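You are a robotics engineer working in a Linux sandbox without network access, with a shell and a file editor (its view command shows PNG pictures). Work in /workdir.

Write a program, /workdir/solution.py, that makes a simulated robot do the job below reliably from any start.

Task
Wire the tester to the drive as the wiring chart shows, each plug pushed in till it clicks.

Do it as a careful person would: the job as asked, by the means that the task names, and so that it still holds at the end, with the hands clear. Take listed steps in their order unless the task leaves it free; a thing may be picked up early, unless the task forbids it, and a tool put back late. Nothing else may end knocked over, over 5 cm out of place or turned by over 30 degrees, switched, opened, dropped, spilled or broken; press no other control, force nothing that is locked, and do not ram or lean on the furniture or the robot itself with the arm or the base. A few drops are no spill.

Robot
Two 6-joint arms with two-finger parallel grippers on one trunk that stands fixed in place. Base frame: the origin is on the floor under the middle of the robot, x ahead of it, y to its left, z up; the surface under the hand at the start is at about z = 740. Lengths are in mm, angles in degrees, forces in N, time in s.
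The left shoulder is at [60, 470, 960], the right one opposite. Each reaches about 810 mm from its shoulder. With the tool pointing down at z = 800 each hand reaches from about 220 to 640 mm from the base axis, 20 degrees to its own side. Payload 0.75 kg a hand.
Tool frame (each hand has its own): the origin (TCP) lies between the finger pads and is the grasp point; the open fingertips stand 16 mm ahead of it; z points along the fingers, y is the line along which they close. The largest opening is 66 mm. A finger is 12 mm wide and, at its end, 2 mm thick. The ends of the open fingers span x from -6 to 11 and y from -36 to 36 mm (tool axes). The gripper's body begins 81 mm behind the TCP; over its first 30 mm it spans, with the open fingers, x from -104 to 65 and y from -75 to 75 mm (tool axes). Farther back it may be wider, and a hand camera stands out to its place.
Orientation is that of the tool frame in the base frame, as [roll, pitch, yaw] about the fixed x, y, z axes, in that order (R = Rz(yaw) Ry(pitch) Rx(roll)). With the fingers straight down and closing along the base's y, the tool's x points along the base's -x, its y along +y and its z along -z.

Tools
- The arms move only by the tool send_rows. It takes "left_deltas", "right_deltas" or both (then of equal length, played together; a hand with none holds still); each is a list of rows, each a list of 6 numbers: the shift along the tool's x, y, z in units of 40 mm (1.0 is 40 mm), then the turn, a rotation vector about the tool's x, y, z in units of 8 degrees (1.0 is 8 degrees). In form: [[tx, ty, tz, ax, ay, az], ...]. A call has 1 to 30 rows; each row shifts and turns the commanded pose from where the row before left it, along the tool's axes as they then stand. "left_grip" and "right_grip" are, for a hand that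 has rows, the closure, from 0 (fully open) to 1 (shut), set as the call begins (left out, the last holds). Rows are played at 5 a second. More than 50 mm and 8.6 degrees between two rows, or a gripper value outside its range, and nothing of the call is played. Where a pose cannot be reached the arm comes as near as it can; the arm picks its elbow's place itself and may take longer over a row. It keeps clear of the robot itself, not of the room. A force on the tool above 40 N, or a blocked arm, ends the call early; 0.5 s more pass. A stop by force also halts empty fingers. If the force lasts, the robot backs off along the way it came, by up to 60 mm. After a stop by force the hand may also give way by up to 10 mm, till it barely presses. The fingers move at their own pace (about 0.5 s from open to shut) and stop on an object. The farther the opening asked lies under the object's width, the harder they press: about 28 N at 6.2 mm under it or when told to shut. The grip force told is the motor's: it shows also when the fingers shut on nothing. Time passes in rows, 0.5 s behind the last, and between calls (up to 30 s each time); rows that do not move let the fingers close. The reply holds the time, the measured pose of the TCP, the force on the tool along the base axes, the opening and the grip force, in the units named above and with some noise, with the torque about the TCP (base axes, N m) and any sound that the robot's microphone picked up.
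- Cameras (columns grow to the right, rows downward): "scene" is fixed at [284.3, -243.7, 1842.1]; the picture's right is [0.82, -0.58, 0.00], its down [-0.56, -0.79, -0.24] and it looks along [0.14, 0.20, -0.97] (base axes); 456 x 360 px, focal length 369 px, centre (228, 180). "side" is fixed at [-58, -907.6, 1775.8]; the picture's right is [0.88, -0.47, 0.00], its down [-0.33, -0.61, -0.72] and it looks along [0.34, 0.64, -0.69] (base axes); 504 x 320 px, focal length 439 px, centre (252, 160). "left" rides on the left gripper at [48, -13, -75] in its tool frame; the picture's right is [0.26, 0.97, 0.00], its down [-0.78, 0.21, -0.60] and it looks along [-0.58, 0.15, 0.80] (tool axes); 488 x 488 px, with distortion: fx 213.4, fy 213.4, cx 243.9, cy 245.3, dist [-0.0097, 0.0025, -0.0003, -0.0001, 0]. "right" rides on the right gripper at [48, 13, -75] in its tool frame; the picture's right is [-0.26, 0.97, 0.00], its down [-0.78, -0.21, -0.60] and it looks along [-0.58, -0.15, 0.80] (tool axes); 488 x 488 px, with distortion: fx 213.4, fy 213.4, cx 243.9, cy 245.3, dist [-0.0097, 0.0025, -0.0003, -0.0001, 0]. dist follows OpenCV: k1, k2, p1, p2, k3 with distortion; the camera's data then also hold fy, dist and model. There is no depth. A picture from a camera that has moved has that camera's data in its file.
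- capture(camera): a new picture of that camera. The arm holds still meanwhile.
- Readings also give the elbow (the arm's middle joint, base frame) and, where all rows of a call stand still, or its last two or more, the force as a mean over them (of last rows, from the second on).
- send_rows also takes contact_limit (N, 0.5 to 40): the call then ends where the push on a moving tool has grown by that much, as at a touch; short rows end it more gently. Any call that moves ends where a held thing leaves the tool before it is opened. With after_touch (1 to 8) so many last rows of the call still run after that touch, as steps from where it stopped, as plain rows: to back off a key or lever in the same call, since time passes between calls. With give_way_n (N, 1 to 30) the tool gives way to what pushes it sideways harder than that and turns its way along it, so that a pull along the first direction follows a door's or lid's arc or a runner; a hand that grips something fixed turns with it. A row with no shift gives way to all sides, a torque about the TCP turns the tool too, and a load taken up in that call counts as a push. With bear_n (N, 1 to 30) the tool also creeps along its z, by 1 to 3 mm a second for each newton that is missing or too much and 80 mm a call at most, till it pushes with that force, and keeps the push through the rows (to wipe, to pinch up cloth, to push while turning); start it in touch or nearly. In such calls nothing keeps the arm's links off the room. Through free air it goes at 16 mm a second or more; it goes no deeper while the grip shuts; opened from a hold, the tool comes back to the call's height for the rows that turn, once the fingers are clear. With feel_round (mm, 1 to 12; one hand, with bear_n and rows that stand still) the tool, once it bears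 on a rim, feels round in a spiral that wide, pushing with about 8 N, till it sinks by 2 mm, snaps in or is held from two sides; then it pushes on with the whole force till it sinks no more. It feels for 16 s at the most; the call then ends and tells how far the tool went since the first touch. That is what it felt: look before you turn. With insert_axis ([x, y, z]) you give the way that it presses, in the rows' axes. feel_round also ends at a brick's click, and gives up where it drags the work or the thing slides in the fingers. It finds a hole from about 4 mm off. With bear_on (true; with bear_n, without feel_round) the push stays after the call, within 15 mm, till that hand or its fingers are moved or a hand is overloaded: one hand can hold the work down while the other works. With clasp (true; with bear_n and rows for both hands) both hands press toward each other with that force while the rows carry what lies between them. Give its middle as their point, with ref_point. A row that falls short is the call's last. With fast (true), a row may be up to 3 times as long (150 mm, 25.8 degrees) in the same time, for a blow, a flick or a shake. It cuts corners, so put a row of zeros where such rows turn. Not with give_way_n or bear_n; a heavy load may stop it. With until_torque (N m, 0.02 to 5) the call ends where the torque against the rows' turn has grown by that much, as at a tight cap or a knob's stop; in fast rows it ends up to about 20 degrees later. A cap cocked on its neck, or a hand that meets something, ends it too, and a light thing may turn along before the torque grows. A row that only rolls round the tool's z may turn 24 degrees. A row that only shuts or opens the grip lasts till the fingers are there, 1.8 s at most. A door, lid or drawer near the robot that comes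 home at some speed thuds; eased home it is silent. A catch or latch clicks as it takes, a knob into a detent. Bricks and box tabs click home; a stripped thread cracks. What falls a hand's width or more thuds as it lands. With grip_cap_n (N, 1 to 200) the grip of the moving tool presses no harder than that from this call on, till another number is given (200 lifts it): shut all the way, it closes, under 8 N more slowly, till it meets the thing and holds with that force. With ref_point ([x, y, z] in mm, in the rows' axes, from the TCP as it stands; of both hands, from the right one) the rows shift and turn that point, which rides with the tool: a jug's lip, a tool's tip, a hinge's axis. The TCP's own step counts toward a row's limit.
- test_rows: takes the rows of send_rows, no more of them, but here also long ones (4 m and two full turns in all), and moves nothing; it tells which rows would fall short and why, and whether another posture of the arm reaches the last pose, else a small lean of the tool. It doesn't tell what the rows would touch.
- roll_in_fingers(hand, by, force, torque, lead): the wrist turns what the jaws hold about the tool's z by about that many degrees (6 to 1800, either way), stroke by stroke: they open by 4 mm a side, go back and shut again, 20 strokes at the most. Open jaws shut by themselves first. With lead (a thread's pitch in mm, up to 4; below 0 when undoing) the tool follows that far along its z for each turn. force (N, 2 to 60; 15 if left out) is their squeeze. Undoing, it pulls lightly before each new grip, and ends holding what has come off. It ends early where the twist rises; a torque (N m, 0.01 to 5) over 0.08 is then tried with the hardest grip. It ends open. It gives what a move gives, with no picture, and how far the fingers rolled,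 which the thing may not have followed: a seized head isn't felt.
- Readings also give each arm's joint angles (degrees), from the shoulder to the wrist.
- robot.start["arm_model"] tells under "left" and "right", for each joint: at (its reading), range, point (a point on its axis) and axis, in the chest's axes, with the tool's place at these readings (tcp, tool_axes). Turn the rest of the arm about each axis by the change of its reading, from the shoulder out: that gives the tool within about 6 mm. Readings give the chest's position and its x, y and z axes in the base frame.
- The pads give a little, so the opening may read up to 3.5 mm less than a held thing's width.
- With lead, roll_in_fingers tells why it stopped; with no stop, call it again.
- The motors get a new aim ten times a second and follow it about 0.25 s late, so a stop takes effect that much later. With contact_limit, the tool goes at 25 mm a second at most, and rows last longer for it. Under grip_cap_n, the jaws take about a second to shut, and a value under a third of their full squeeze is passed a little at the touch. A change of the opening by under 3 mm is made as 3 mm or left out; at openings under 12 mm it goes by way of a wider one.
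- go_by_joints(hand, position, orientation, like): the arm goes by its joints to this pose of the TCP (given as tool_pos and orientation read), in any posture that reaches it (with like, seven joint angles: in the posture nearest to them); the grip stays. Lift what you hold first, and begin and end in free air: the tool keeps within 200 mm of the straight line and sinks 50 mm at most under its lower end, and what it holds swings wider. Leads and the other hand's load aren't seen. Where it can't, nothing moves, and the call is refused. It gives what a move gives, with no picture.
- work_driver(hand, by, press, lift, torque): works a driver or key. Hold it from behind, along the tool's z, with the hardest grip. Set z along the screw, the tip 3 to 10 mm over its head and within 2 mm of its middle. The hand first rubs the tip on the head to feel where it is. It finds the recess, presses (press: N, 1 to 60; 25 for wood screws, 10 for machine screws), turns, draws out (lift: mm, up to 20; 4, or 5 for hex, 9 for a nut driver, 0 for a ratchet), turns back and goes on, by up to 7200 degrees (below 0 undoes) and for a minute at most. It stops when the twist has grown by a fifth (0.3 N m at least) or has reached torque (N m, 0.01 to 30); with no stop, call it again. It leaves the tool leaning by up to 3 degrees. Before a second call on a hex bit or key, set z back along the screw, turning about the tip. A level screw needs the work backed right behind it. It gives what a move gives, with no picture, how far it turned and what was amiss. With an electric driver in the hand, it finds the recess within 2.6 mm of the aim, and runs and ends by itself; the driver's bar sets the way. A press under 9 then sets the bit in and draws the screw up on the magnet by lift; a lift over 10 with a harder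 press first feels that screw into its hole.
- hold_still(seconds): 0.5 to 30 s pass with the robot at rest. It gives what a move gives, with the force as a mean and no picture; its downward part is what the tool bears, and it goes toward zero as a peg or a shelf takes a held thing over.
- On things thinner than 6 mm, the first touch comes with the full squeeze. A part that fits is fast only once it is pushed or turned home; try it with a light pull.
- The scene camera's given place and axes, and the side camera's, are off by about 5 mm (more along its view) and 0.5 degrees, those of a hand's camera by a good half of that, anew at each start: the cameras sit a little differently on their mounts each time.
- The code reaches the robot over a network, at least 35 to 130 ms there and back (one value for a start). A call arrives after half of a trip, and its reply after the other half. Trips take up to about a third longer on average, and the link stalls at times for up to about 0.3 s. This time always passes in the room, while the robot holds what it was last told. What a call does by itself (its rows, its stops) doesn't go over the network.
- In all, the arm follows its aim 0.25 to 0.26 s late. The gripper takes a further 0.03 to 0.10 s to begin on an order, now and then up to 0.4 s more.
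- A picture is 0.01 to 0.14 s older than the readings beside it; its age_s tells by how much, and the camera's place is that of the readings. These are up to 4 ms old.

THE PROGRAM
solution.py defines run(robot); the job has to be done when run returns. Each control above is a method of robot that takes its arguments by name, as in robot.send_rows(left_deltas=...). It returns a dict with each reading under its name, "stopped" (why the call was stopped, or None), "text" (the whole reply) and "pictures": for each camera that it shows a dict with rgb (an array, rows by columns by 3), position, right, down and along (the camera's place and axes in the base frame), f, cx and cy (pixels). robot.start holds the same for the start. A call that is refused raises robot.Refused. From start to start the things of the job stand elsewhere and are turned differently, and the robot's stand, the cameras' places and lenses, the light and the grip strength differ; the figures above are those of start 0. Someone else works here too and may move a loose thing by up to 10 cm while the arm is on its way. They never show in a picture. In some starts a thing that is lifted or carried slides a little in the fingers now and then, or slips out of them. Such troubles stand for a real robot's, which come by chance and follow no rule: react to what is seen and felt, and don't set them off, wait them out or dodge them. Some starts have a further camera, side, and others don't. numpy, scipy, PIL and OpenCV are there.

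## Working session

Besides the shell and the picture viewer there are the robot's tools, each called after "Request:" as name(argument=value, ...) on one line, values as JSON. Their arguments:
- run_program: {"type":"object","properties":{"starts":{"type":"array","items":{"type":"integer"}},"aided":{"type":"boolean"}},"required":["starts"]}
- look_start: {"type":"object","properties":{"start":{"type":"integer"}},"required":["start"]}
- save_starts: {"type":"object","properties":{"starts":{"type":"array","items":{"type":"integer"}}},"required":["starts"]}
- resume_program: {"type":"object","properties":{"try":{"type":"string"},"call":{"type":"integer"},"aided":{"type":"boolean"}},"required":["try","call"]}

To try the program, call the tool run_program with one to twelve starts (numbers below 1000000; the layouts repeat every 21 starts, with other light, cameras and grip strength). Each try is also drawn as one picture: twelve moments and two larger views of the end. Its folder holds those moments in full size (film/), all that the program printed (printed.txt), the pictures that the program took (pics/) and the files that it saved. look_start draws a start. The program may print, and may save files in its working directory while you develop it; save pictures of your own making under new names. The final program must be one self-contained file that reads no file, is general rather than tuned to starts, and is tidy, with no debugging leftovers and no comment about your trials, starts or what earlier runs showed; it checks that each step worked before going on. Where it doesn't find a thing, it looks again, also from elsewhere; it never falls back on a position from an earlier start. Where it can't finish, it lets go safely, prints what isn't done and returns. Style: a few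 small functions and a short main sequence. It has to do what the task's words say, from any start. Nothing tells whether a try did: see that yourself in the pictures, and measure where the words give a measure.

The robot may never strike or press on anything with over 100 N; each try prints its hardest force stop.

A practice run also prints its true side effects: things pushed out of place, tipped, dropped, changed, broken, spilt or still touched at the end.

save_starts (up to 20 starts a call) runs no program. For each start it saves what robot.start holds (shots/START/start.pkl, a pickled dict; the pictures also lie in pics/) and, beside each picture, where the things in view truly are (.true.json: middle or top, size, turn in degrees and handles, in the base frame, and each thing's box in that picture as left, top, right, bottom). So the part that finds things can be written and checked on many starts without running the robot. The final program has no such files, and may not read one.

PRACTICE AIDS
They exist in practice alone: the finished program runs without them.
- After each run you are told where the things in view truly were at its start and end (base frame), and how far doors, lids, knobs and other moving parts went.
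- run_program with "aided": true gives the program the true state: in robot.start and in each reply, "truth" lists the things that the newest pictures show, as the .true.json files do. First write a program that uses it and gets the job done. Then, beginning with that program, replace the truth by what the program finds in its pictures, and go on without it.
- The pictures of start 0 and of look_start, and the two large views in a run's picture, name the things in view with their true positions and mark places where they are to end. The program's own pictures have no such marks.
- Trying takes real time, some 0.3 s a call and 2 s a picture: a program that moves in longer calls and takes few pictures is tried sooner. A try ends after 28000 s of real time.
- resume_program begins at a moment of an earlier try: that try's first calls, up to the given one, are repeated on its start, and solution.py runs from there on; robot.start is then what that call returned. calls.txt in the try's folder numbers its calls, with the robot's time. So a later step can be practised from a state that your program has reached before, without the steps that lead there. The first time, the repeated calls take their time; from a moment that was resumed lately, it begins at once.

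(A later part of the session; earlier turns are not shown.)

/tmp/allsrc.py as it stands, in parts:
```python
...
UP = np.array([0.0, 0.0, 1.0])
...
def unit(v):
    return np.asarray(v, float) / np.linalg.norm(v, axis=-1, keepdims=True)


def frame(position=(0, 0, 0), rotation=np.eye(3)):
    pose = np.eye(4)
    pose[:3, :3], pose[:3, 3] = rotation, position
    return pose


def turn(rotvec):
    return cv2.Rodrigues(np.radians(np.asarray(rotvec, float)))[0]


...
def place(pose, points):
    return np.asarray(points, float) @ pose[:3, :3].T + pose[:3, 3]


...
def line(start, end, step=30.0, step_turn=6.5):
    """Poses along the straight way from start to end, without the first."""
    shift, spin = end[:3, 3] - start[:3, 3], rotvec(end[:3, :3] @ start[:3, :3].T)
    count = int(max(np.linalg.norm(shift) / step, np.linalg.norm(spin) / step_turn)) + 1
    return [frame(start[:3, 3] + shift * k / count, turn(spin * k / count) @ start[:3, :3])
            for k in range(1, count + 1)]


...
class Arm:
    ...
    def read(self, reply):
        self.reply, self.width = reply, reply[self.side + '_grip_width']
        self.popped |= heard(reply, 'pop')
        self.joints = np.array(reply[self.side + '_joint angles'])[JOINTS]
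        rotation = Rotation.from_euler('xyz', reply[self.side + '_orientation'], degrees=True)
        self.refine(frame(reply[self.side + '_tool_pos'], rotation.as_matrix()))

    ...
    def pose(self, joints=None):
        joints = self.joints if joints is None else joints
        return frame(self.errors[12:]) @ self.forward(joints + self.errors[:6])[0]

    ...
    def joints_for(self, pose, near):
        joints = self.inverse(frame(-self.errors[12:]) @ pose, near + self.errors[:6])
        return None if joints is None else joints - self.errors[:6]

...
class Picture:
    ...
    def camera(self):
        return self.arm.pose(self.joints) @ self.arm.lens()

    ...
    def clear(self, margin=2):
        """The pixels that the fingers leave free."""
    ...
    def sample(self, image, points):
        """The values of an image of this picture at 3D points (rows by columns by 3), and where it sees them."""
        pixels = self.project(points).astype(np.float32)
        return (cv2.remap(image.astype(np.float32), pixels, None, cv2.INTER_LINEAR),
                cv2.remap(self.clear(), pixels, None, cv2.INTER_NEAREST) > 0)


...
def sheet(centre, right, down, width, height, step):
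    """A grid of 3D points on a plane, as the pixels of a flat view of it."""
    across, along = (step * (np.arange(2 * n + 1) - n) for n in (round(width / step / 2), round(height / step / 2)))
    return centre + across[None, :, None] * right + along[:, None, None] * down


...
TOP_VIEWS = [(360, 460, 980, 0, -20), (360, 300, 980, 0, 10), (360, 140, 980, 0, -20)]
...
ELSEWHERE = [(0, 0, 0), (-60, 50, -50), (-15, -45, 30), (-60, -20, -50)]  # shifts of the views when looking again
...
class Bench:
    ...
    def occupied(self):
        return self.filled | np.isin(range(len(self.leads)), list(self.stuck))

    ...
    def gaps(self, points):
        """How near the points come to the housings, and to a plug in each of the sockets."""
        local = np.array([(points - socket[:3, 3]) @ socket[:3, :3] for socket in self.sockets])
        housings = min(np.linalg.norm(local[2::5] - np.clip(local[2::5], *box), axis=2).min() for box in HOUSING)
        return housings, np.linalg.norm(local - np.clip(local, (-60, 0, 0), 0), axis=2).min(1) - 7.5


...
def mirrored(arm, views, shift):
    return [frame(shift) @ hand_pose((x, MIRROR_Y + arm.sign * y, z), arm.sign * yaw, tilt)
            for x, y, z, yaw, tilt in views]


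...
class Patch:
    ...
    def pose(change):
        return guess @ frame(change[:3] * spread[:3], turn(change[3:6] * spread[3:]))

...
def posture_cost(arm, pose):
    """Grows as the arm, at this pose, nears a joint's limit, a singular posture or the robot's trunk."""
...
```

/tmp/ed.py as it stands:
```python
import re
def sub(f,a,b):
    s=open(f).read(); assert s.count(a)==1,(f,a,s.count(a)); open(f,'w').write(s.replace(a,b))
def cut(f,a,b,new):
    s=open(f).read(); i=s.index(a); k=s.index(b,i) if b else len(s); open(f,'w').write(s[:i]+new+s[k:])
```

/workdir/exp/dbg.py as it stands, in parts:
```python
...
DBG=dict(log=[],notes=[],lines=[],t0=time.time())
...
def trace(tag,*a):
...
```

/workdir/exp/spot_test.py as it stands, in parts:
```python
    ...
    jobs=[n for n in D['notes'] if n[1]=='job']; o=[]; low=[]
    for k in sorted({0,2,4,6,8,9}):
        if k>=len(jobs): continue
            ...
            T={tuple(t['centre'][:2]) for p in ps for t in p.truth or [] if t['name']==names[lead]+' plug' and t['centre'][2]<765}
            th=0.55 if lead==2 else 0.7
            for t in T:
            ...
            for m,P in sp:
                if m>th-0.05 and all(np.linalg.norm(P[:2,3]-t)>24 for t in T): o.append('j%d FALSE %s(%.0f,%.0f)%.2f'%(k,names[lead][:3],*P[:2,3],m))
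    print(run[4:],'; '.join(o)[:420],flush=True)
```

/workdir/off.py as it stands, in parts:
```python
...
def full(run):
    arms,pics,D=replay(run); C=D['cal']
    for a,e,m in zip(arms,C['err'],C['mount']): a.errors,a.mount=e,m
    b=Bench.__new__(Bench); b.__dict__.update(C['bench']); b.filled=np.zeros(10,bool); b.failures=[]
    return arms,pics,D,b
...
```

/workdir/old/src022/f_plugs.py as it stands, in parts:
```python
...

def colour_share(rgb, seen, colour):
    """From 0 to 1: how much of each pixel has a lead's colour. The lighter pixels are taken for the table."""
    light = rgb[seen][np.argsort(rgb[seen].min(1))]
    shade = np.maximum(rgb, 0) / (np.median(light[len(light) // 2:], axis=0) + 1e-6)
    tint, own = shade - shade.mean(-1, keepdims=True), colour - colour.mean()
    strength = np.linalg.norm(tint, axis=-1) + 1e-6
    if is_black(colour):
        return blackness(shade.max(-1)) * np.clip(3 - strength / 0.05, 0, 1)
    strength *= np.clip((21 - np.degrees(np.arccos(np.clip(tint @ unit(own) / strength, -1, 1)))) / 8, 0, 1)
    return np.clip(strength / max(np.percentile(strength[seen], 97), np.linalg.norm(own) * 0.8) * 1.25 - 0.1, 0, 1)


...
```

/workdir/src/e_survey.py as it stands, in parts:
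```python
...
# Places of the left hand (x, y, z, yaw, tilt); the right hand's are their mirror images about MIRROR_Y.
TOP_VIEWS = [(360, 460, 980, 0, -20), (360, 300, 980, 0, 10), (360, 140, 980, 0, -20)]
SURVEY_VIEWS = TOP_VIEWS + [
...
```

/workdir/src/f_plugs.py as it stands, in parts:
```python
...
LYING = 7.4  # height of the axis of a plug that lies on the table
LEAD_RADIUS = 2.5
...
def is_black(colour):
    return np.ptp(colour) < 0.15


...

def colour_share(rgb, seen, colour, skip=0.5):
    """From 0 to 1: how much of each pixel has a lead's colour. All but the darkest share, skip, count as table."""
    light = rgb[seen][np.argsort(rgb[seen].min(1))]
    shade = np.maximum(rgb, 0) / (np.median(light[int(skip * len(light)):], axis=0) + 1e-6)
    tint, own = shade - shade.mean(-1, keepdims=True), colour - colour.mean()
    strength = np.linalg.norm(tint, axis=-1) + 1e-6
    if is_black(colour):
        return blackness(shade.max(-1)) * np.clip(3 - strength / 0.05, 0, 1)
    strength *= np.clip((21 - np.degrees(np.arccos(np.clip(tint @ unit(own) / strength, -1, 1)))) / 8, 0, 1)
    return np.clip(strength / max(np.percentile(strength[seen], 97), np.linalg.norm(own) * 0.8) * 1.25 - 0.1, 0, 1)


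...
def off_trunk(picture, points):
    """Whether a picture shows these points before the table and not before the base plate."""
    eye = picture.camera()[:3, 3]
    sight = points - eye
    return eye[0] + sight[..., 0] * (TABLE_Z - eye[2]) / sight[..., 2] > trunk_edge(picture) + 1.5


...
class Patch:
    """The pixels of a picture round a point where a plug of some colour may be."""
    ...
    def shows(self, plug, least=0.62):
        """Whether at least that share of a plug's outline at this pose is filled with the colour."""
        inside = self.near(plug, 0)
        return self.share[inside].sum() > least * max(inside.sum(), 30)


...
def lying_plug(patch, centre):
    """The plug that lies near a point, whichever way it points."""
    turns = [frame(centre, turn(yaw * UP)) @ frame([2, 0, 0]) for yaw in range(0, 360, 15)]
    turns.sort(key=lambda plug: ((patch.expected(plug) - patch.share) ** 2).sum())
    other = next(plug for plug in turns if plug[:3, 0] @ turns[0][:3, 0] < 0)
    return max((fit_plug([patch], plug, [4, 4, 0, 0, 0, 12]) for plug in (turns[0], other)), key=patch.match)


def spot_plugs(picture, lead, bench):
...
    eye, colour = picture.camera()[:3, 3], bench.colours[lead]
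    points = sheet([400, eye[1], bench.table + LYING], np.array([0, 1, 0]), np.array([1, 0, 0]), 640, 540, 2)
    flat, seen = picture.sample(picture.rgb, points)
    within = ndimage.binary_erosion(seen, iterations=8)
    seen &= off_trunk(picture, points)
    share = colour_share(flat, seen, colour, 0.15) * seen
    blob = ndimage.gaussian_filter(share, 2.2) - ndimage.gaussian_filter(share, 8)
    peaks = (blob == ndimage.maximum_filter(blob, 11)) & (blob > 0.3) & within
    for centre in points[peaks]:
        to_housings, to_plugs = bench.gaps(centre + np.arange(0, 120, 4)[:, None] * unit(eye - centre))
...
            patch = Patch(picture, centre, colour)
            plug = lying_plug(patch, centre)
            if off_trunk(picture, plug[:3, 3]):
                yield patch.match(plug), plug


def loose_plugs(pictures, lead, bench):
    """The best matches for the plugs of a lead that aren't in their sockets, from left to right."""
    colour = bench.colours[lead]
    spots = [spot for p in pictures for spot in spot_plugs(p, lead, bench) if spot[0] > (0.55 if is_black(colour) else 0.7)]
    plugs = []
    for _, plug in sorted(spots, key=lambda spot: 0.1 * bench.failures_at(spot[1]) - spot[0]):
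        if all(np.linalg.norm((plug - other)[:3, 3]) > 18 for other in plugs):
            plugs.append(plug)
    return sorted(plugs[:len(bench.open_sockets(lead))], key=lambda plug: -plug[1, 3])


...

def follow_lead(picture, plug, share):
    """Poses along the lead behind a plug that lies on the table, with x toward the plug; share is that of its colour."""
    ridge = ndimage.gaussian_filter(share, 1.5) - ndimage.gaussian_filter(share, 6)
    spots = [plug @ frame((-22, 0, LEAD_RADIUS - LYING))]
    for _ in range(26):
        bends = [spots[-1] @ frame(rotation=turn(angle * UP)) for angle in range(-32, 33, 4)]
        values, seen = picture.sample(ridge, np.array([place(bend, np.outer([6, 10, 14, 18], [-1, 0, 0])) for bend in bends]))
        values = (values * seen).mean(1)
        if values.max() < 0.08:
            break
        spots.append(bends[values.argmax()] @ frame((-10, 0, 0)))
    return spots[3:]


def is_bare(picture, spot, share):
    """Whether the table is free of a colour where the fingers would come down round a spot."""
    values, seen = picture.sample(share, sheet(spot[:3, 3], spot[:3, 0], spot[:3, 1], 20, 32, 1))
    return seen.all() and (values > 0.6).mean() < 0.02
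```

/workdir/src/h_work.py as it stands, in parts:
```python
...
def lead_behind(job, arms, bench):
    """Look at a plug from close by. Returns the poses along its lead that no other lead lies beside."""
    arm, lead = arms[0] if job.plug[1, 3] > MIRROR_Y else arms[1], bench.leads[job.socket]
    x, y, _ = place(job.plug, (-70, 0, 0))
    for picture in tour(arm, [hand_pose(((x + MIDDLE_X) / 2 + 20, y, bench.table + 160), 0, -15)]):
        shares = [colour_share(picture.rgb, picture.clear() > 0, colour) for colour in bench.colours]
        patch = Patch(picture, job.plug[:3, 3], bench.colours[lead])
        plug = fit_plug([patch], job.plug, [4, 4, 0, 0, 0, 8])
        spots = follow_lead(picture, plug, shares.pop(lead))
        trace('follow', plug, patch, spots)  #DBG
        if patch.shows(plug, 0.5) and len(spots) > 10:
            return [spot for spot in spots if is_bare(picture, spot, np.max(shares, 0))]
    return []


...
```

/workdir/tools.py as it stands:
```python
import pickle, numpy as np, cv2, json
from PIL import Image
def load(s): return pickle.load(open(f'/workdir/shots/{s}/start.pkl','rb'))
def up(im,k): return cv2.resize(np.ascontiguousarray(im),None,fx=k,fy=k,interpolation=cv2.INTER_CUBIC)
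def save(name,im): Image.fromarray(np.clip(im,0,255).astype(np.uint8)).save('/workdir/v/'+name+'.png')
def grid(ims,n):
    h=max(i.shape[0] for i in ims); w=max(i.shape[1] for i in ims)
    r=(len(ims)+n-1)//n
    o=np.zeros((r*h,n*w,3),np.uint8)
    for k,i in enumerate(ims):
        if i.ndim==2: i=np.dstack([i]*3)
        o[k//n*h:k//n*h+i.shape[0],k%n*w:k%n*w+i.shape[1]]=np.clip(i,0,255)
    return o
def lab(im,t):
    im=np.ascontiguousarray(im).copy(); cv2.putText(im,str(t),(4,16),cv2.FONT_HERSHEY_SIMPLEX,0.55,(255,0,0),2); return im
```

```bash
cd /workdir && export OMP_NUM_THREADS=1 && cat > /tmp/a.py <<'EOF'
exec(open('/tmp/ed.py').read())
F,H='src/f_plugs.py','src/h_work.py'
cut(F,"def colour_share","    tint, own",'''def colour_share(rgb, seen, colour):
    """From 0 to 1: how much of each pixel has a lead's colour. The lighter pixels are taken for the table."""
    light = rgb[seen][np.argsort(rgb[seen].min(1))]
    shade = np.maximum(rgb, 0) / (np.median(light[len(light) // 2:], axis=0) + 1e-6)
''')
cut(F,"def follow_lead","def is_bare","")
cut(F,"def spot_plugs","    plugs = []\n",'''def follow_lead(picture, share, plug, steps):
    """Poses 10 mm apart along the lead behind a lying plug, x toward the plug, wherever it shows as a thin line."""
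    spot, found = plug @ frame((-22, 0, LEAD_RADIUS - LYING)), []
    marks = [(-back, aside, 0) for aside in (0, -7, 7) for back in (6, 10, 14, 18)]
    for _ in range(steps):
        bends = [spot @ frame(rotation=turn(angle * UP)) for angle in range(-32, 33, 4)]
        values, seen = picture.sample(share, np.array([place(bend, marks) for bend in bends]))
        middle, *sides = np.split(values * seen, 3, axis=1)
        thin = (middle - np.maximum(*sides)).mean(1)
        if thin.max() < 0.1:
            break
        spot = bends[thin.argmax()] @ frame((-10, 0, 0))
        found += [spot] * int(thin.max() > 0.7)
    return found


def spot_plugs(picture, lead, bench):
    """The plugs of one lead that a picture shows lying on the table, each after its match."""
    eye, colour = picture.camera()[:3, 3], bench.colours[lead]
    share = colour_share(picture.rgb, picture.clear() > 0, colour)
    points = sheet([400, eye[1], bench.table + LYING], (0, 1, 0), (1, 0, 0), 640, 540, 2)
    flat, seen = picture.sample(share, points)
    flat *= seen & off_trunk(picture, points)
    blob = ndimage.gaussian_filter(flat, 2.2) - ndimage.gaussian_filter(flat, 8)
    peaks = (blob == ndimage.maximum_filter(blob, 11)) & (blob > 0.3) & ndimage.binary_erosion(seen, iterations=8)
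    for centre in points[peaks]:
        to_housings, to_plugs = bench.gaps(centre + np.arange(0, 120, 4)[:, None] * unit(eye - centre))
        if to_housings > 0 and (to_plugs > 10 * (bench.leads == lead))[bench.occupied()].all():
            patch = Patch(picture, centre, colour)
            plug = lying_plug(patch, centre)
            match = patch.match(plug)
            if match > 0.9 or (match > (0.52 if is_black(colour) else 0.78) and follow_lead(picture, share, plug, 6)):
                yield match, plug


def loose_plugs(pictures, lead, bench):
    """The best matches for the plugs of a lead that aren't in their sockets, from left to right."""
    spots = [spot for picture in pictures for spot in spot_plugs(picture, lead, bench)]
''')
cut(H,"        spots = follow_lead(picture, plug, shares","    return []",'''        spots = follow_lead(picture, shares.pop(lead), plug, 26)
        trace('follow', plug, patch, spots)  #DBG
        if patch.shows(plug, 0.5) and len(spots) > 5:
            return [spot for spot in spots[2:] if is_bare(picture, spot, np.max(shares, 0))]
''')
sub('exp/spot_test.py',"th=0.55 if lead==2 else 0.7","th=0.55 if lead==2 else 0.8")
sub('exp/spot_test.py',"m>th-0.05 and ","")
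sub('exp/spot_test.py',"{0,2,4,6,8,9}","{0,1,2,3,4,5,6,7,8,9}")
EOF
python3 /tmp/a.py && time (./py exp/spot_test.py 022_start{40,37,20,12,24} > /tmp/p1.txt 2>&1 & ./py exp/spot_test.py 022_start{29,30,31,32,39} > /tmp/p2.txt 2>&1; wait; cat /tmp/p1.txt /tmp/p2.txt)
```

```text
start40 j1 low pur(303,-408)0.00; j3 low ora(333,166)0.00; j5 low ora(341,-389)0.00; j5 low pur(303,-408)0.00; j8 low bla(181,-290)0.60
start37 j0 low bla(181,-239)0.00; j1 low bla(380,316)0.00; j1 low bla(181,-239)0.00; j3 low ora(367,-470)0.00; j3 low gre(475,-424)0.00; j3 low bla(380,316)0.00; j4 low bla(181,-239)0.57; j5 low bla(380,316)0.00; j8 FALSE bla(164,-284)0.54
start20 j1 low ora(351,240)0.00; j1 low gre(465,-391)0.00; j3 low ora(350,240)0.00; j3 low pur(314,-452)0.00; j3 low pur(302,163)0.00; j5 low ora(350,240)0.00; j7 low pur(302,157)0.00
start12 j1 low gre(373,-296)0.00; j1 low gre(425,317)0.00; j1 low pur(338,320)0.00; j2 low ora(509,92)0.00; j3 low pur(338,320)0.00; j5 low pur(338,320)0.00; j7 low ora(503,176)0.83; j7 low bla(329,-482)0.00; j7 low pur(338,320)0.00; j8 FALSE bla(297,-146)0.53; j8 FALSE bla(305,-53)0.52; j9 low pur(338,321)0.00
start24 j1 low bla(311,292)0.00; j3 low ora(390,185)0.00; j3 low gre(448,237)0.00; j3 low bla(311,292)0.00; j5 low bla(311,292)0.00; j7 low bla(311,292)0.00
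start29 j1 low pur(317,-426)0.00; j3 low pur(317,-426)0.00; j3 low pur(318,174)0.00; j5 low pur(317,-426)0.00; j7 low pur(317,171)0.00
start30 j1 low ora(351,-271)0.00; j1 low ora(314,342)0.00; j1 low gre(425,336)0.00; j1 low pur(393,-385)0.00; j3 low pur(393,-385)0.00; j5 low pur(393,-385)0.00; j7 low pur(393,-385)0.00; j9 low pur(393,-385)0.00
start31 j1 low ora(331,255)0.00; j1 low ora(318,-360)0.00; j3 low ora(318,-360)0.00; j3 low yel(380,174)0.00; j5 low ora(318,-357)0.00
start32 j1 low pur(365,-15)0.00
start39 j0 FALSE bla(263,-312)0.55; j1 low ora(351,-350)0.00; j2 FALSE bla(264,-309)0.55; j3 low ora(459,252)0.00; j3 low ora(351,-350)0.00; j3 low pur(280,167)0.00; j4 FALSE bla(265,-309)0.56; j4 FALSE bla(270,-289)0.52; j5 FALSE bla(265,-305)0.52; j6 FALSE bla(263,-312)0.56; j7 FALSE bla(272,-203)0.55; j9 low pur(340,-295)0.00
real	4m1.680s
user	7m31.551s
sys	0m2.840s
```

```bash
cd /workdir && export OMP_NUM_THREADS=1 && rm -f v/a.png && cat > /tmp/a.py <<'EOF'
from off import *
arms,pics,D,b=full('022_start12'); b.stuck={}
jobs=[n for n in D['notes'] if n[1]=='job']
pts=sheet([360,-65,b.table+LYING],(0,1,0),(1,0,0),1300,400,2); ims=[]
for k in range(4):
    n=jobs[k]; ps=[p for p in pics if n[0]-24<=p.call<n[0] and p.call>=D['cal']['calls'] and p.camera()[2,3]>960]
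    print(k,[p.camera()[:3,3].round().astype(int).tolist() for p in ps])
    tot=np.zeros(pts.shape); cnt=np.zeros(pts.shape[:2])
    for p in ps:
        f,s=p.sample(p.rgb,pts); s=ndimage.binary_erosion(s,iterations=8)&(abs(pts[...,1]-p.camera()[1,3])<305); tot[s]=f[s]; cnt+=s
    ims.append(np.uint8(tot))
cv2.imwrite('v/a.png',grid(ims,2)[...,::-1])
EOF
./py /tmp/a.py | cut -c1-200
```

```text
0 [[342, 383, 1064], [302, 223, 1045], [340, 65, 1065], [342, -510, 1069], [295, -353, 1052], [343, -191, 1065], [522, -209, 992], [523, -297, 990]]
1 [[286, 433, 1016], [240, 273, 994], [281, 115, 1018], [280, -460, 1021], [241, -302, 998], [278, -142, 1021], [523, -210, 988], [522, -294, 990]]
2 [[328, 338, 1093], [285, 177, 1078], [325, -556, 1100], [281, -394, 1079], [327, -237, 1099], [521, -209, 991], [522, -297, 989]]
3 [[282, 365, 1016], [241, 205, 996], [283, 44, 1016], [283, -530, 1018], [235, -370, 1002], [281, -211, 1016], [524, -211, 992], [523, -295, 991]]
```

View /workdir/v/a.png

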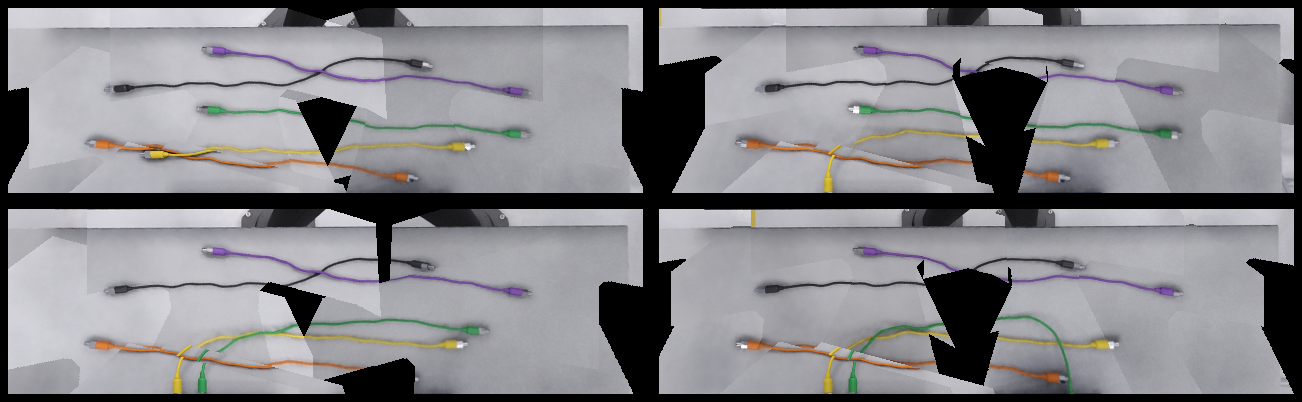

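```bash
cd /workdir && export OMP_NUM_THREADS=1 && rm -f v/a.png && cat > /tmp/a.py <<'EOF'
from off import *
import copy
arms,pics,D,b=full('022_start12')
base={a.side:[p for p in pics if p.arm is a][0] for a in arms}
pts=sheet([355,-70,747],(0,1,0),(1,0,0),1260,400,5)
want=(pts[...,0]>178)&(pts[...,0]<530)&(abs(pts[...,1]+70)<600)
def cover(arm,pose):
    c=posture_cost(arm,pose)
    if c>6: return None
    yaw=np.degrees(np.arctan2(-pose[0,1],pose[1,1]))
    p=copy.copy(base[arm.side]); p.joints=arm.joints_for(pose,arm.zero+[0,0,0,0,-30,arm.sign*yaw]); p.width=66
    s=p.sample(p.grey,pts)[1]&(abs(pts[...,1]-p.camera()[1,3])<320)
    return ndimage.binary_erosion(s,iterations=3,border_value=1)
def total(views,shift):
    cs=[cover(a,P) for a in arms for P in mirrored(a,views,shift)]
    return np.sum([c for c in cs if c is not None],0),sum(c is None for c in cs)
B=[total(TOP_VIEWS,s) for s in ELSEWHERE]
print([((t==0)[want].mean().round(3),n) for t,n in B])
R=[]
for v in itertools.product((320,380,440),(20,60,100),(980,),(-30,0,30),(-15,0,15)):
    E=[total([v],s) for s in ELSEWHERE]
    R.append((np.mean([((t+e)==0)[want].mean() for (t,_),(e,_) in zip(B,E)]),sum(n for _,n in E),v))
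for r in sorted(R)[:8]: print(r)
for s in [(0,0,0),(-15,-45,30),(-15,-45,0),(0,-45,0),(30,-45,0),(-30,-45,-20),(-60,50,-50),(-40,50,-20),(-60,-20,-50)]:
    t,n=total(TOP_VIEWS+[sorted(R)[0][2]],s); print(s,(t==0)[want].mean().round(3),n,[round(float(posture_cost(a,P)),1) for a in arms for P in mirrored(a,TOP_VIEWS+[sorted(R)[0][2]],s)])
EOF
./py /tmp/a.py | cut -c1-200
```

```text
[(np.float64(0.019), 0), (np.float64(0.085), 0), (np.float64(0.041), 1), (np.float64(0.067), 0)]
(np.float64(0.013135086670651525), 3, (320, 20, 980, -30, -15))
(np.float64(0.01347878063359235), 2, (320, 20, 980, -30, 0))
(np.float64(0.013792588164973103), 2, (320, 60, 980, -30, -15))
(np.float64(0.01452480573819486), 1, (320, 60, 980, -30, 0))
(np.float64(0.014928272564255827), 0, (380, 100, 980, -30, 15))
(np.float64(0.014928272564255827), 2, (380, 20, 980, 0, 15))
(np.float64(0.015077704722056186), 1, (380, 60, 980, 0, 15))
(np.float64(0.015346682606096833), 3, (380, 20, 980, -30, -15))
(0, 0, 0) 0.003 1 [0.1, 0.1, 0.6, inf, 0.1, 0.1, 0.2, 0.3]
(-15, -45, 30) 0.013 2 [0.2, 0.2, inf, inf, 0.2, 0.2, 0.2, 0.3]
(-15, -45, 0) 0.016 1 [0.1, 0.1, 3.0, inf, 0.1, 0.2, 0.2, 0.2]
(0, -45, 0) 0.033 2 [0.2, 0.1, inf, inf, 0.2, 0.2, 0.2, 0.2]
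(30, -45, 0) 0.048 2 [0.2, 0.2, inf, inf, 0.2, 0.1, 0.2, 0.3]
(-30, -45, -20) 0.017 1 [0.1, 0.1, 0.8, inf, 0.1, 0.2, 0.2, 0.2]
(-60, 50, -50) 0.027 0 [0.1, 0.2, 0.2, 0.9, 0.1, 0.2, 0.2, 0.3]
(-40, 50, -20) 0.023 0 [0.1, 0.2, 0.2, 0.9, 0.1, 0.2, 0.2, 0.4]
(-60, -20, -50) 0.009 1 [0.1, 0.2, 0.3, inf, 0.1, 0.2, 0.1, 0.2]
```

```bash
cd /workdir && export OMP_NUM_THREADS=1 && python3 - <<'EOF'
exec(open('/tmp/ed.py').read())
sub('src/e_survey.py',"(360, 140, 980, 0, -20)]","(360, 140, 980, 0, -20), (380, 100, 980, -30, 15)]")
EOF
sed -i '/^R=\[\]/,$d' /tmp/a.py && cat >> /tmp/a.py <<'EOF'
n=sum((t>0)*1 for t,_ in B); print([(int(k),int(((n==k)&want).sum())) for k in range(5)], pts[(n<=1)&want][:,:2].astype(int).tolist()[:30])
EOF
./py /tmp/a.py | cut -c1-600; ./build
```

```text
[(np.float64(0.004), 0), (np.float64(0.027), 0), (np.float64(0.019), 1), (np.float64(0.009), 0)]
[(0, 0), (1, 0), (2, 131), (3, 737), (4, 15862)] []
1233 solution.py
```

Request:
run_program(starts=[44,46,47,49,55,56,57,59,61,62,58,54], aided=true)

```text
start 44: the program ran to its end; ended at 1097 s after 620 calls; force stops 0; side effects: none; picture: runs/023_start44/film.png
truly, at the start (base frame, mm): black lead middle [300.0, 140.0, 743.0]; black plug middle [311.0, 447.0, 747.0], turned 179.0 degrees; black plug middle [288.0, -168.0, 747.0], turned 178.0 degrees; purple lead middle [430.0, -90.0, 744.0]; purple plug middle [463.0, 214.0, 747.0], turned -176.0 degrees; purple plug middle [394.0, -395.0, 747.0], turned 1.0 degrees; orange lead middle [421.0, 3.0, 745.0]; orange plug middle [373.0, 303.0, 747.0], turned -176.0 degrees; orange plug middle [525.0, -284.0, 748.0], turned -76.0 degrees; yellow lead middle [433.0, 24.0, 743.0]; yellow plug middle [408.0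, 329.0, 747.0], turned -174.0 degrees; yellow plug middle [458.0, -282.0, 747.0], turned 3.0 degrees; green lead middle [512.0, -63.0, 743.0]; green plug middle [517.0, 244.0, 747.0], turned 180.0 degrees; green plug middle [507.0, -371.0, 747.0], turned -2.0 degrees
truly, at the end (base frame, mm): black lead middle [403.0, 83.0, 759.0]; black plug middle [527.0, 170.0, 785.0], turned -98.0 degrees; black plug middle [527.0, -86.0, 785.0], turned -89.0 degrees; purple lead middle [440.0, -82.0, 759.0]; purple plug middle [527.0, 86.0, 785.0], turned 91.0 degrees; purple plug middle [527.0, -170.0, 785.0], turned -90.0 degrees; orange lead middle [403.0, 52.0, 757.0]; orange plug middle [527.0, 254.0, 785.0], turned -89.0 degrees; orange plug middle [527.0, -128.0, 785.0], turned 90.0 degrees; yellow lead middle [446.0, -38.0, 756.0]; yellow plug middle [527.0, 128.0, 785.0], turned -91.0 degrees; yellow plug middle [527.0, -254.0, 785.0], turned 101.0 degrees; green lead middle [463.0, -8.0, 755.0]; green plug middle [527.0, 212.0, 785.0], turned 91.0 degrees; green plug middle [527.0, -212.0, 785.0], turned -90.0 degrees
filled 10 jobs 11 pushes 11 ok 10 events 0 real 1397

start 46: the program ran to its end; ended at 1200 s after 662 calls; force stops 0; side effects: none; picture: runs/023_start46/film.png
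truly, at the start (base frame, mm): black lead middle [247.0, -114.0, 743.0]; black plug middle [290.0, 190.0, 747.0], turned 173.0 degrees; black plug middle [204.0, -418.0, 747.0], turned 172.0 degrees; purple lead middle [314.0, -84.0, 743.0]; purple plug middle [333.0, 222.0, 747.0], turned 177.0 degrees; purple plug middle [294.0, -391.0, 747.0], turned -4.0 degrees; orange lead middle [328.0, -228.0, 743.0]; orange plug middle [343.0, 79.0, 747.0], turned 178.0 degrees; orange plug middle [312.0, -535.0, 747.0], turned -3.0 degrees; yellow lead middle [398.0, -190.0, 743.0]; yellow plug middle [390.0, 118.0, 747.0], turned -178.0 degrees; yellow plug middle [406.0, -497.0, 747.0], turned 1.0 degrees; green lead middle [470.0, -126.0, 743.0]; green plug middle [470.0, 182.0, 747.0], turned -180.0 degrees; green plug middle [469.0, -433.0, 747.0], turned -1.0 degrees
truly, at the end (base frame, mm): black lead middle [328.0, -139.0, 760.0]; black plug middle [477.0, -30.0, 785.0], turned -85.0 degrees; black plug middle [477.0, -286.0, 785.0], turned -99.0 degrees; purple lead middle [327.0, -243.0, 758.0]; purple plug middle [477.0, -114.0, 785.0], turned 93.0 degrees; purple plug middle [477.0, -370.0, 785.0], turned 91.0 degrees; orange lead middle [363.0, -158.0, 760.0]; orange plug middle [477.0, 54.0, 785.0], turned -91.0 degrees; orange plug middle [477.0, -328.0, 785.0], turned -90.0 degrees; yellow lead middle [390.0, -237.0, 756.0]; yellow plug middle [477.0, -72.0, 785.0], turned 94.0 degrees; yellow plug middle [477.0, -454.0, 784.0], turned 148.0 degrees; green lead middle [378.0, -199.0, 756.0]; green plug middle [477.0, 12.0, 785.0], turned 60.0 degrees; green plug middle [477.0, -412.0, 784.0], turned 92.0 degrees
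filled 10 jobs 12 pushes 13 ok 10 events 0 real 1491

start 47: the program ran to its end; ended at 1057 s after 625 calls; force stops 1, the hardest at 40 N; side effects: none; picture: runs/023_start47/film.png
truly, at the start (base frame, mm): black lead middle [298.0, -12.0, 743.0]; black plug middle [281.0, 295.0, 747.0], turned -176.0 degrees; black plug middle [316.0, -319.0, 747.0], turned -176.0 degrees; purple lead middle [371.0, -59.0, 744.0]; purple plug middle [413.0, 238.0, 747.0], turned -167.0 degrees; purple plug middle [347.0, -362.0, 747.0], turned -1.0 degrees; orange lead middle [369.0, -187.0, 743.0]; orange plug middle [385.0, 113.0, 748.0], turned 171.0 degrees; orange plug middle [360.0, -491.0, 747.0], turned -3.0 degrees; yellow lead middle [396.0, -36.0, 744.0]; yellow plug middle [363.0, 267.0, 747.0], turned -176.0 degrees; yellow plug middle [423.0, -341.0, 747.0], turned 6.0 degrees; green lead middle [522.0, -114.0, 743.0]; green plug middle [533.0, 194.0, 747.0], turned 178.0 degrees; green plug middle [511.0, -421.0, 747.0], turned -3.0 degrees
truly, at the end (base frame, mm): black lead middle [382.0, -81.0, 759.0]; black plug middle [527.0, 20.0, 785.0], turned -90.0 degrees; black plug middle [527.0, -236.0, 785.0], turned -76.0 degrees; purple lead middle [408.0, -138.0, 759.0]; purple plug middle [527.0, -63.0, 785.0], turned -95.0 degrees; purple plug middle [527.0, -320.0, 786.0], turned -66.0 degrees; orange lead middle [405.0, -102.0, 757.0]; orange plug middle [527.0, 104.0, 785.0], turned -54.0 degrees; orange plug middle [527.0, -278.0, 785.0], turned -81.0 degrees; yellow lead middle [414.0, -190.0, 759.0]; yellow plug middle [527.0, -22.0, 786.0], turned -94.0 degrees; yellow plug middle [527.0, -403.0, 785.0], turned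 83.0 degrees; green lead middle [417.0, -149.0, 753.0]; green plug middle [527.0, 62.0, 785.0], turned 84.0 degrees; green plug middle [526.0, -361.0, 784.0], turned 94.0 degrees
filled 10 jobs 10 pushes 14 ok 10 events 1 real 1358

start 49: the program ran to its end; ended at 1000 s after 553 calls; force stops 0; side effects: none; picture: runs/023_start49/film.png
truly, at the start (base frame, mm): black lead middle [276.0, -70.0, 743.0]; black plug middle [268.0, 237.0, 747.0], turned -178.0 degrees; black plug middle [283.0, -377.0, 747.0], turned -178.0 degrees; purple lead middle [406.0, 22.0, 743.0]; purple plug middle [398.0, 329.0, 747.0], turned -178.0 degrees; purple plug middle [415.0, -285.0, 747.0], turned 1.0 degrees; orange lead middle [331.0, -54.0, 743.0]; orange plug middle [335.0, 253.0, 747.0], turned 180.0 degrees; orange plug middle [326.0, -362.0, 747.0], turned -1.0 degrees; yellow lead middle [474.0, -6.0, 744.0]; yellow plug middle [505.0, 296.0, 747.0], turned -178.0 degrees; yellow plug middle [460.0, -307.0, 747.0], turned -5.0 degrees; green lead middle [489.0, -120.0, 743.0]; green plug middle [473.0, 185.0, 747.0], turned 179.0 degrees; green plug middle [507.0, -425.0, 747.0], turned 2.0 degrees
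truly, at the end (base frame, mm): black lead middle [377.0, -49.0, 759.0]; black plug middle [527.0, 70.0, 784.0], turned -64.0 degrees; black plug middle [527.0, -186.0, 785.0], turned -91.0 degrees; purple lead middle [421.0, -85.0, 759.0]; purple plug middle [527.0, -14.0, 785.0], turned -90.0 degrees; purple plug middle [527.0, -270.0, 786.0], turned 74.0 degrees; orange lead middle [398.0, -39.0, 757.0]; orange plug middle [527.0, 154.0, 785.0], turned 87.0 degrees; orange plug middle [527.0, -228.0, 785.0], turned 160.0 degrees; yellow lead middle [451.0, -132.0, 755.0]; yellow plug middle [527.0, 28.0, 785.0], turned -63.0 degrees; yellow plug middle [527.0, -353.0, 784.0], turned 96.0 degrees; green lead middle [465.0, -121.0, 755.0]; green plug middle [527.0, 112.0, 785.0], turned 91.0 degrees; green plug middle [527.0, -312.0, 785.0], turned 89.0 degrees
filled 10 jobs 10 pushes 10 ok 10 events 0 real 1226

start 55: the program ran to its end; ended at 1335 s after 768 calls; force stops 0; side effects: none; picture: runs/023_start55/film.png
truly, at the start (base frame, mm): black lead middle [223.0, -153.0, 743.0]; black plug middle [231.0, 155.0, 747.0], turned 180.0 degrees; black plug middle [215.0, -460.0, 747.0], turned 179.0 degrees; purple lead middle [353.0, -217.0, 743.0]; purple plug middle [296.0, 85.0, 747.0], turned -163.0 degrees; purple plug middle [404.0, -521.0, 747.0], turned 10.0 degrees; orange lead middle [303.0, -43.0, 743.0]; orange plug middle [273.0, 263.0, 747.0], turned -174.0 degrees; orange plug middle [333.0, -350.0, 747.0], turned 5.0 degrees; yellow lead middle [376.0, -38.0, 744.0]; yellow plug middle [419.0, 263.0, 747.0], turned 176.0 degrees; yellow plug middle [246.0, -304.0, 747.0], turned -49.0 degrees; green lead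 middle [460.0, -116.0, 743.0]; green plug middle [497.0, 188.0, 747.0], turned 166.0 degrees; green plug middle [426.0, -421.0, 747.0], turned -8.0 degrees
truly, at the end (base frame, mm): black lead middle [326.0, -95.0, 760.0]; black plug middle [477.0, 20.0, 785.0], turned -88.0 degrees; black plug middle [477.0, -236.0, 785.0], turned -90.0 degrees; purple lead middle [369.0, -209.0, 761.0]; purple plug middle [477.0, -64.0, 785.0], turned -91.0 degrees; purple plug middle [477.0, -320.0, 785.0], turned -80.0 degrees; orange lead middle [357.0, -82.0, 759.0]; orange plug middle [477.0, 104.0, 785.0], turned -90.0 degrees; orange plug middle [477.0, -278.0, 785.0], turned -96.0 degrees; yellow lead middle [394.0, -204.0, 770.0]; yellow plug middle [477.0, -22.0, 784.0], turned 89.0 degrees; yellow plug middle [477.0, -404.0, 785.0], turned -89.0 degrees; green lead middle [366.0, -144.0, 761.0]; green plug middle [477.0, 61.0, 785.0], turned -87.0 degrees; green plug middle [477.0, -362.0, 785.0], turned 91.0 degrees
filled 10 jobs 12 pushes 21 ok 10 events 0 real 1668

start 56: the program ran to its end; ended at 969 s after 559 calls; force stops 0; side effects: none; picture: runs/023_start56/film.png
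truly, at the start (base frame, mm): black lead middle [284.0, -9.0, 743.0]; black plug middle [242.0, 295.0, 747.0], turned -171.0 degrees; black plug middle [327.0, -314.0, 747.0], turned -172.0 degrees; purple lead middle [442.0, -250.0, 743.0]; purple plug middle [463.0, 57.0, 747.0], turned 177.0 degrees; purple plug middle [421.0, -556.0, 747.0], turned -4.0 degrees; orange lead middle [407.0, -139.0, 743.0]; orange plug middle [413.0, 168.0, 747.0], turned 179.0 degrees; orange plug middle [401.0, -446.0, 747.0], turned -2.0 degrees; yellow lead middle [511.0, -39.0, 743.0]; yellow plug middle [512.0, 269.0, 747.0], turned -180.0 degrees; yellow plug middle [511.0, -346.0, 747.0], turned 0.0 degrees; green lead middle [488.0, -143.0, 743.0]; green plug middle [480.0, 164.0, 747.0], turned -178.0 degrees; green plug middle [496.0, -451.0, 747.0], turned 1.0 degrees
truly, at the end (base frame, mm): black lead middle [376.0, -100.0, 758.0]; black plug middle [527.0, 20.0, 785.0], turned -90.0 degrees; black plug middle [527.0, -236.0, 784.0], turned -115.0 degrees; purple lead middle [451.0, -220.0, 760.0]; purple plug middle [527.0, -64.0, 785.0], turned 90.0 degrees; purple plug middle [527.0, -320.0, 785.0], turned -89.0 degrees; orange lead middle [428.0, -111.0, 756.0]; orange plug middle [527.0, 104.0, 785.0], turned -98.0 degrees; orange plug middle [527.0, -278.0, 785.0], turned -115.0 degrees; yellow lead middle [402.0, -197.0, 756.0]; yellow plug middle [527.0, -22.0, 785.0], turned -86.0 degrees; yellow plug middle [527.0, -404.0, 785.0], turned 87.0 degrees; green lead middle [467.0, -164.0, 754.0]; green plug middle [527.0, 62.0, 784.0], turned -88.0 degrees; green plug middle [527.0, -362.0, 785.0], turned 91.0 degrees
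filled 10 jobs 10 pushes 12 ok 10 events 0 real 1201

start 57: the program ran to its end; ended at 985 s after 543 calls; force stops 0; side effects: none; picture: runs/023_start57/film.png
truly, at the start (base frame, mm): black lead middle [295.0, -16.0, 743.0]; black plug middle [312.0, 290.0, 747.0], turned 177.0 degrees; black plug middle [277.0, -322.0, 747.0], turned -179.0 degrees; purple lead middle [273.0, -28.0, 744.0]; purple plug middle [240.0, 271.0, 747.0], turned -171.0 degrees; purple plug middle [322.0, -325.0, 747.0], turned -7.0 degrees; orange lead middle [427.0, -23.0, 744.0]; orange plug middle [462.0, 281.0, 747.0], turned 173.0 degrees; orange plug middle [366.0, -322.0, 747.0], turned -10.0 degrees; yellow lead middle [407.0, -79.0, 743.0]; yellow plug middle [412.0, 226.0, 747.0], turned 179.0 degrees; yellow plug middle [402.0, -384.0, 747.0], turned -2.0 degrees; green lead middle [469.0, -154.0, 743.0]; green plug middle [467.0, 153.0, 747.0], turned -179.0 degrees; green plug middle [471.0, -462.0, 747.0], turned 0.0 degrees
truly, at the end (base frame, mm): black lead middle [341.0, -30.0, 757.0]; black plug middle [477.0, 70.0, 784.0], turned -72.0 degrees; black plug middle [477.0, -186.0, 785.0], turned -92.0 degrees; purple lead middle [346.0, -109.0, 758.0]; purple plug middle [477.0, -14.0, 785.0], turned -93.0 degrees; purple plug middle [477.0, -270.0, 785.0], turned 125.0 degrees; orange lead middle [407.0, -25.0, 758.0]; orange plug middle [477.0, 154.0, 785.0], turned -95.0 degrees; orange plug middle [477.0, -228.0, 785.0], turned -89.0 degrees; yellow lead middle [399.0, -124.0, 756.0]; yellow plug middle [477.0, 28.0, 785.0], turned -68.0 degrees; yellow plug middle [477.0, -354.0, 785.0], turned 85.0 degrees; green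 lead middle [400.0, -100.0, 754.0]; green plug middle [478.0, 112.0, 785.0], turned 89.0 degrees; green plug middle [477.0, -312.0, 785.0], turned 92.0 degrees
filled 10 jobs 10 pushes 10 ok 10 events 0 real 1266

start 59: the program ran to its end; ended at 1633 s after 895 calls; force stops 0; side effects: none; picture: runs/023_start59/film.png
truly, at the start (base frame, mm): black lead middle [280.0, -160.0, 743.0]; black plug middle [319.0, 139.0, 747.0], turned -177.0 degrees; black plug middle [252.0, -463.0, 747.0], turned 180.0 degrees; purple lead middle [325.0, -58.0, 744.0]; purple plug middle [319.0, 238.0, 747.0], turned 170.0 degrees; purple plug middle [292.0, -348.0, 747.0], turned -22.0 degrees; orange lead middle [460.0, -244.0, 743.0]; orange plug middle [403.0, 58.0, 747.0], turned -169.0 degrees; orange plug middle [516.0, -547.0, 747.0], turned 10.0 degrees; yellow lead middle [364.0, -108.0, 743.0]; yellow plug middle [354.0, 199.0, 747.0], turned -178.0 degrees; yellow plug middle [373.0, -415.0, 747.0], turned 1.0 degrees; green lead middle [485.0, -89.0, 743.0]; green plug middle [472.0, 219.0, 747.0], turned -177.0 degrees; green plug middle [499.0, -396.0, 747.0], turned 1.0 degrees
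truly, at the end (base frame, mm): black lead middle [382.0, -133.0, 759.0]; black plug middle [527.0, 20.0, 785.0], turned -86.0 degrees; black plug middle [527.0, -236.0, 786.0], turned -85.0 degrees; purple lead middle [382.0, -171.0, 760.0]; purple plug middle [527.0, -63.0, 784.0], turned -90.0 degrees; purple plug middle [527.0, -320.0, 785.0], turned -85.0 degrees; orange lead middle [434.0, -112.0, 758.0]; orange plug middle [527.0, 104.0, 785.0], turned -97.0 degrees; orange plug middle [527.0, -278.0, 785.0], turned -90.0 degrees; yellow lead middle [412.0, -185.0, 757.0]; yellow plug middle [527.0, -22.0, 786.0], turned -102.0 degrees; yellow plug middle [527.0, -404.0, 785.0], turned -86.0 degrees; green lead middle [438.0, -124.0, 763.0]; green plug middle [527.0, 61.0, 784.0], turned 27.0 degrees; green plug middle [526.0, -362.0, 785.0], turned 85.0 degrees
filled 10 jobs 15 pushes 13 ok 10 events 2 real 2061

start 61: the program ran to its end; ended at 2277 s after 1278 calls; force stops 0; side effects: none; picture: runs/023_start61/film.png
truly, at the start (base frame, mm): black lead middle [205.0, 16.0, 743.0]; black plug middle [229.0, 323.0, 747.0], turned 176.0 degrees; black plug middle [181.0, -290.0, 747.0], turned 176.0 degrees; purple lead middle [288.0, -101.0, 743.0]; purple plug middle [273.0, 206.0, 747.0], turned -177.0 degrees; purple plug middle [303.0, -408.0, 747.0], turned 2.0 degrees; orange lead middle [338.0, -141.0, 743.0]; orange plug middle [333.0, 166.0, 747.0], turned -179.0 degrees; orange plug middle [343.0, -449.0, 747.0], turned 1.0 degrees; yellow lead middle [433.0, -9.0, 743.0]; yellow plug middle [471.0, 292.0, 747.0], turned 175.0 degrees; yellow plug middle [388.0, -306.0, 747.0], turned -1.0 degrees; green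 lead middle [432.0, -152.0, 744.0]; green plug middle [418.0, 155.0, 747.0], turned 2.0 degrees; green plug middle [447.0, -459.0, 747.0], turned -98.0 degrees
truly, at the end (base frame, mm): black lead middle [256.0, -26.0, 752.0]; black plug middle [477.0, 70.0, 784.0], turned -86.0 degrees; black plug middle [176.0, -288.0, 748.0], turned 173.0 degrees; purple lead middle [331.0, -120.0, 759.0]; purple plug middle [477.0, -14.0, 785.0], turned -91.0 degrees; purple plug middle [477.0, -270.0, 785.0], turned -90.0 degrees; orange lead middle [363.0, -51.0, 757.0]; orange plug middle [477.0, 154.0, 785.0], turned 3.0 degrees; orange plug middle [477.0, -228.0, 785.0], turned 91.0 degrees; yellow lead middle [404.0, -112.0, 761.0]; yellow plug middle [477.0, 28.0, 785.0], turned 74.0 degrees; yellow plug middle [477.0, -354.0, 785.0], turned -90.0 degrees; green lead middle [402.0, -140.0, 769.0]; green plug middle [477.0, 110.0, 785.0], turned 91.0 degrees; green plug middle [471.0, -310.0, 779.0], turned 132.0 degrees
Not done: socket 1 from the left on the drive has no plug.
filled 9 jobs 35 pushes 9 ok 9 events 0 real 2124

start 62: the program ran to its end; ended at 1169 s after 630 calls; force stops 0; side effects: none; picture: runs/023_start62/film.png
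truly, at the start (base frame, mm): black lead middle [224.0, -100.0, 743.0]; black plug middle [255.0, 205.0, 747.0], turned 175.0 degrees; black plug middle [192.0, -406.0, 747.0], turned 175.0 degrees; purple lead middle [308.0, -144.0, 743.0]; purple plug middle [302.0, 163.0, 747.0], turned -178.0 degrees; purple plug middle [314.0, -452.0, 747.0], turned 1.0 degrees; orange lead middle [359.0, -61.0, 743.0]; orange plug middle [349.0, 246.0, 747.0], turned -178.0 degrees; orange plug middle [370.0, -368.0, 747.0], turned 2.0 degrees; yellow lead middle [402.0, -112.0, 743.0]; yellow plug middle [401.0, 196.0, 747.0], turned -179.0 degrees; yellow plug middle [403.0, -419.0, 747.0], turned 0.0 degrees; green lead middle [469.0, -84.0, 743.0]; green plug middle [472.0, 224.0, 747.0], turned 180.0 degrees; green plug middle [465.0, -391.0, 747.0], turned -1.0 degrees
truly, at the end (base frame, mm): black lead middle [327.0, -90.0, 762.0]; black plug middle [477.0, 20.0, 785.0], turned -92.0 degrees; black plug middle [477.0, -236.0, 786.0], turned -87.0 degrees; purple lead middle [327.0, -191.0, 758.0]; purple plug middle [477.0, -64.0, 785.0], turned -86.0 degrees; purple plug middle [477.0, -320.0, 785.0], turned 124.0 degrees; orange lead middle [359.0, -82.0, 757.0]; orange plug middle [478.0, 104.0, 785.0], turned -85.0 degrees; orange plug middle [477.0, -278.0, 785.0], turned 94.0 degrees; yellow lead middle [389.0, -182.0, 757.0]; yellow plug middle [477.0, -22.0, 785.0], turned -88.0 degrees; yellow plug middle [477.0, -404.0, 785.0], turned 94.0 degrees; green lead middle [378.0, -149.0, 757.0]; green plug middle [477.0, 62.0, 785.0], turned 87.0 degrees; green plug middle [477.0, -362.0, 785.0], turned 91.0 degrees
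filled 10 jobs 12 pushes 11 ok 10 events 0 real 1400

start 58: the program ran to its end; ended at 2468 s after 1383 calls; force stops 0; side effects: none; picture: runs/023_start58/film.png
truly, at the start (base frame, mm): black lead middle [298.0, 28.0, 744.0]; black plug middle [380.0, 316.0, 747.0], turned -10.0 degrees; black plug middle [181.0, -239.0, 748.0], turned 175.0 degrees; purple lead middle [278.0, -69.0, 743.0]; purple plug middle [283.0, 238.0, 747.0], turned 180.0 degrees; purple plug middle [274.0, -377.0, 747.0], turned -3.0 degrees; orange lead middle [339.0, -165.0, 744.0]; orange plug middle [255.0, 127.0, 748.0], turned -65.0 degrees; orange plug middle [367.0, -470.0, 747.0], turned 3.0 degrees; yellow lead middle [401.0, -97.0, 743.0]; yellow plug middle [395.0, 210.0, 747.0], turned -179.0 degrees; yellow plug middle [406.0, -405.0, 747.0], turned 1.0 degrees; green lead middle [472.0, -156.0, 743.0]; green plug middle [466.0, 151.0, 747.0], turned -178.0 degrees; green plug middle [479.0, -463.0, 747.0], turned 1.0 degrees
truly, at the end (base frame, mm): black lead middle [350.0, -7.0, 762.0]; black plug middle [477.0, 70.0, 785.0], turned -89.0 degrees; black plug middle [477.0, -186.0, 786.0], turned -88.0 degrees; purple lead middle [343.0, -107.0, 758.0]; purple plug middle [477.0, -14.0, 785.0], turned -90.0 degrees; purple plug middle [477.0, -270.0, 785.0], turned -72.0 degrees; orange lead middle [361.0, -59.0, 762.0]; orange plug middle [477.0, 154.0, 786.0], turned -91.0 degrees; orange plug middle [477.0, -228.0, 785.0], turned 90.0 degrees; yellow lead middle [388.0, -133.0, 756.0]; yellow plug middle [477.0, 28.0, 785.0], turned 90.0 degrees; yellow plug middle [477.0, -354.0, 785.0], turned 83.0 degrees; green lead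 middle [395.0, -167.0, 751.0]; green plug middle [352.0, 95.0, 748.0], turned -21.0 degrees; green plug middle [477.0, -312.0, 785.0], turned 91.0 degrees
Not done: socket 2 from the left on the tester has no plug.
filled 9 jobs 36 pushes 10 ok 9 events 0 real 2403

start 54: the program ran to its end; ended at 1010 s after 541 calls; force stops 0; side effects: none; picture: runs/023_start54/film.png
truly, at the start (base frame, mm): black lead middle [305.0, -177.0, 743.0]; black plug middle [282.0, 123.0, 747.0], turned -12.0 degrees; black plug middle [329.0, -482.0, 747.0], turned -174.0 degrees; purple lead middle [300.0, 16.0, 744.0]; purple plug middle [338.0, 320.0, 747.0], turned 172.0 degrees; purple plug middle [253.0, -286.0, 747.0], turned -6.0 degrees; orange lead middle [475.0, -214.0, 743.0]; orange plug middle [509.0, 92.0, 747.0], turned 174.0 degrees; orange plug middle [441.0, -519.0, 747.0], turned -6.0 degrees; yellow lead middle [454.0, -102.0, 743.0]; yellow plug middle [449.0, 206.0, 747.0], turned -178.0 degrees; yellow plug middle [460.0, -409.0, 748.0], turned -93.0 degrees; green lead middle [399.0, 10.0, 743.0]; green plug middle [425.0, 317.0, 747.0], turned 176.0 degrees; green plug middle [373.0, -296.0, 747.0], turned -5.0 degrees
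truly, at the end (base frame, mm): black lead middle [379.0, -73.0, 757.0]; black plug middle [527.0, 70.0, 785.0], turned 89.0 degrees; black plug middle [527.0, -186.0, 785.0], turned -90.0 degrees; purple lead middle [389.0, -101.0, 759.0]; purple plug middle [527.0, -14.0, 785.0], turned -90.0 degrees; purple plug middle [527.0, -270.0, 785.0], turned -89.0 degrees; orange lead middle [430.0, -57.0, 755.0]; orange plug middle [527.0, 154.0, 785.0], turned 90.0 degrees; orange plug middle [527.0, -228.0, 785.0], turned 122.0 degrees; yellow lead middle [417.0, -152.0, 758.0]; yellow plug middle [527.0, 28.0, 785.0], turned -91.0 degrees; yellow plug middle [527.0, -354.0, 785.0], turned -92.0 degrees; green lead middle [418.0, -90.0, 758.0]; green plug middle [527.0, 112.0, 785.0], turned -93.0 degrees; green plug middle [527.0, -312.0, 785.0], turned 77.0 degrees
filled 10 jobs 10 pushes 10 ok 10 events 0 real 1245
```

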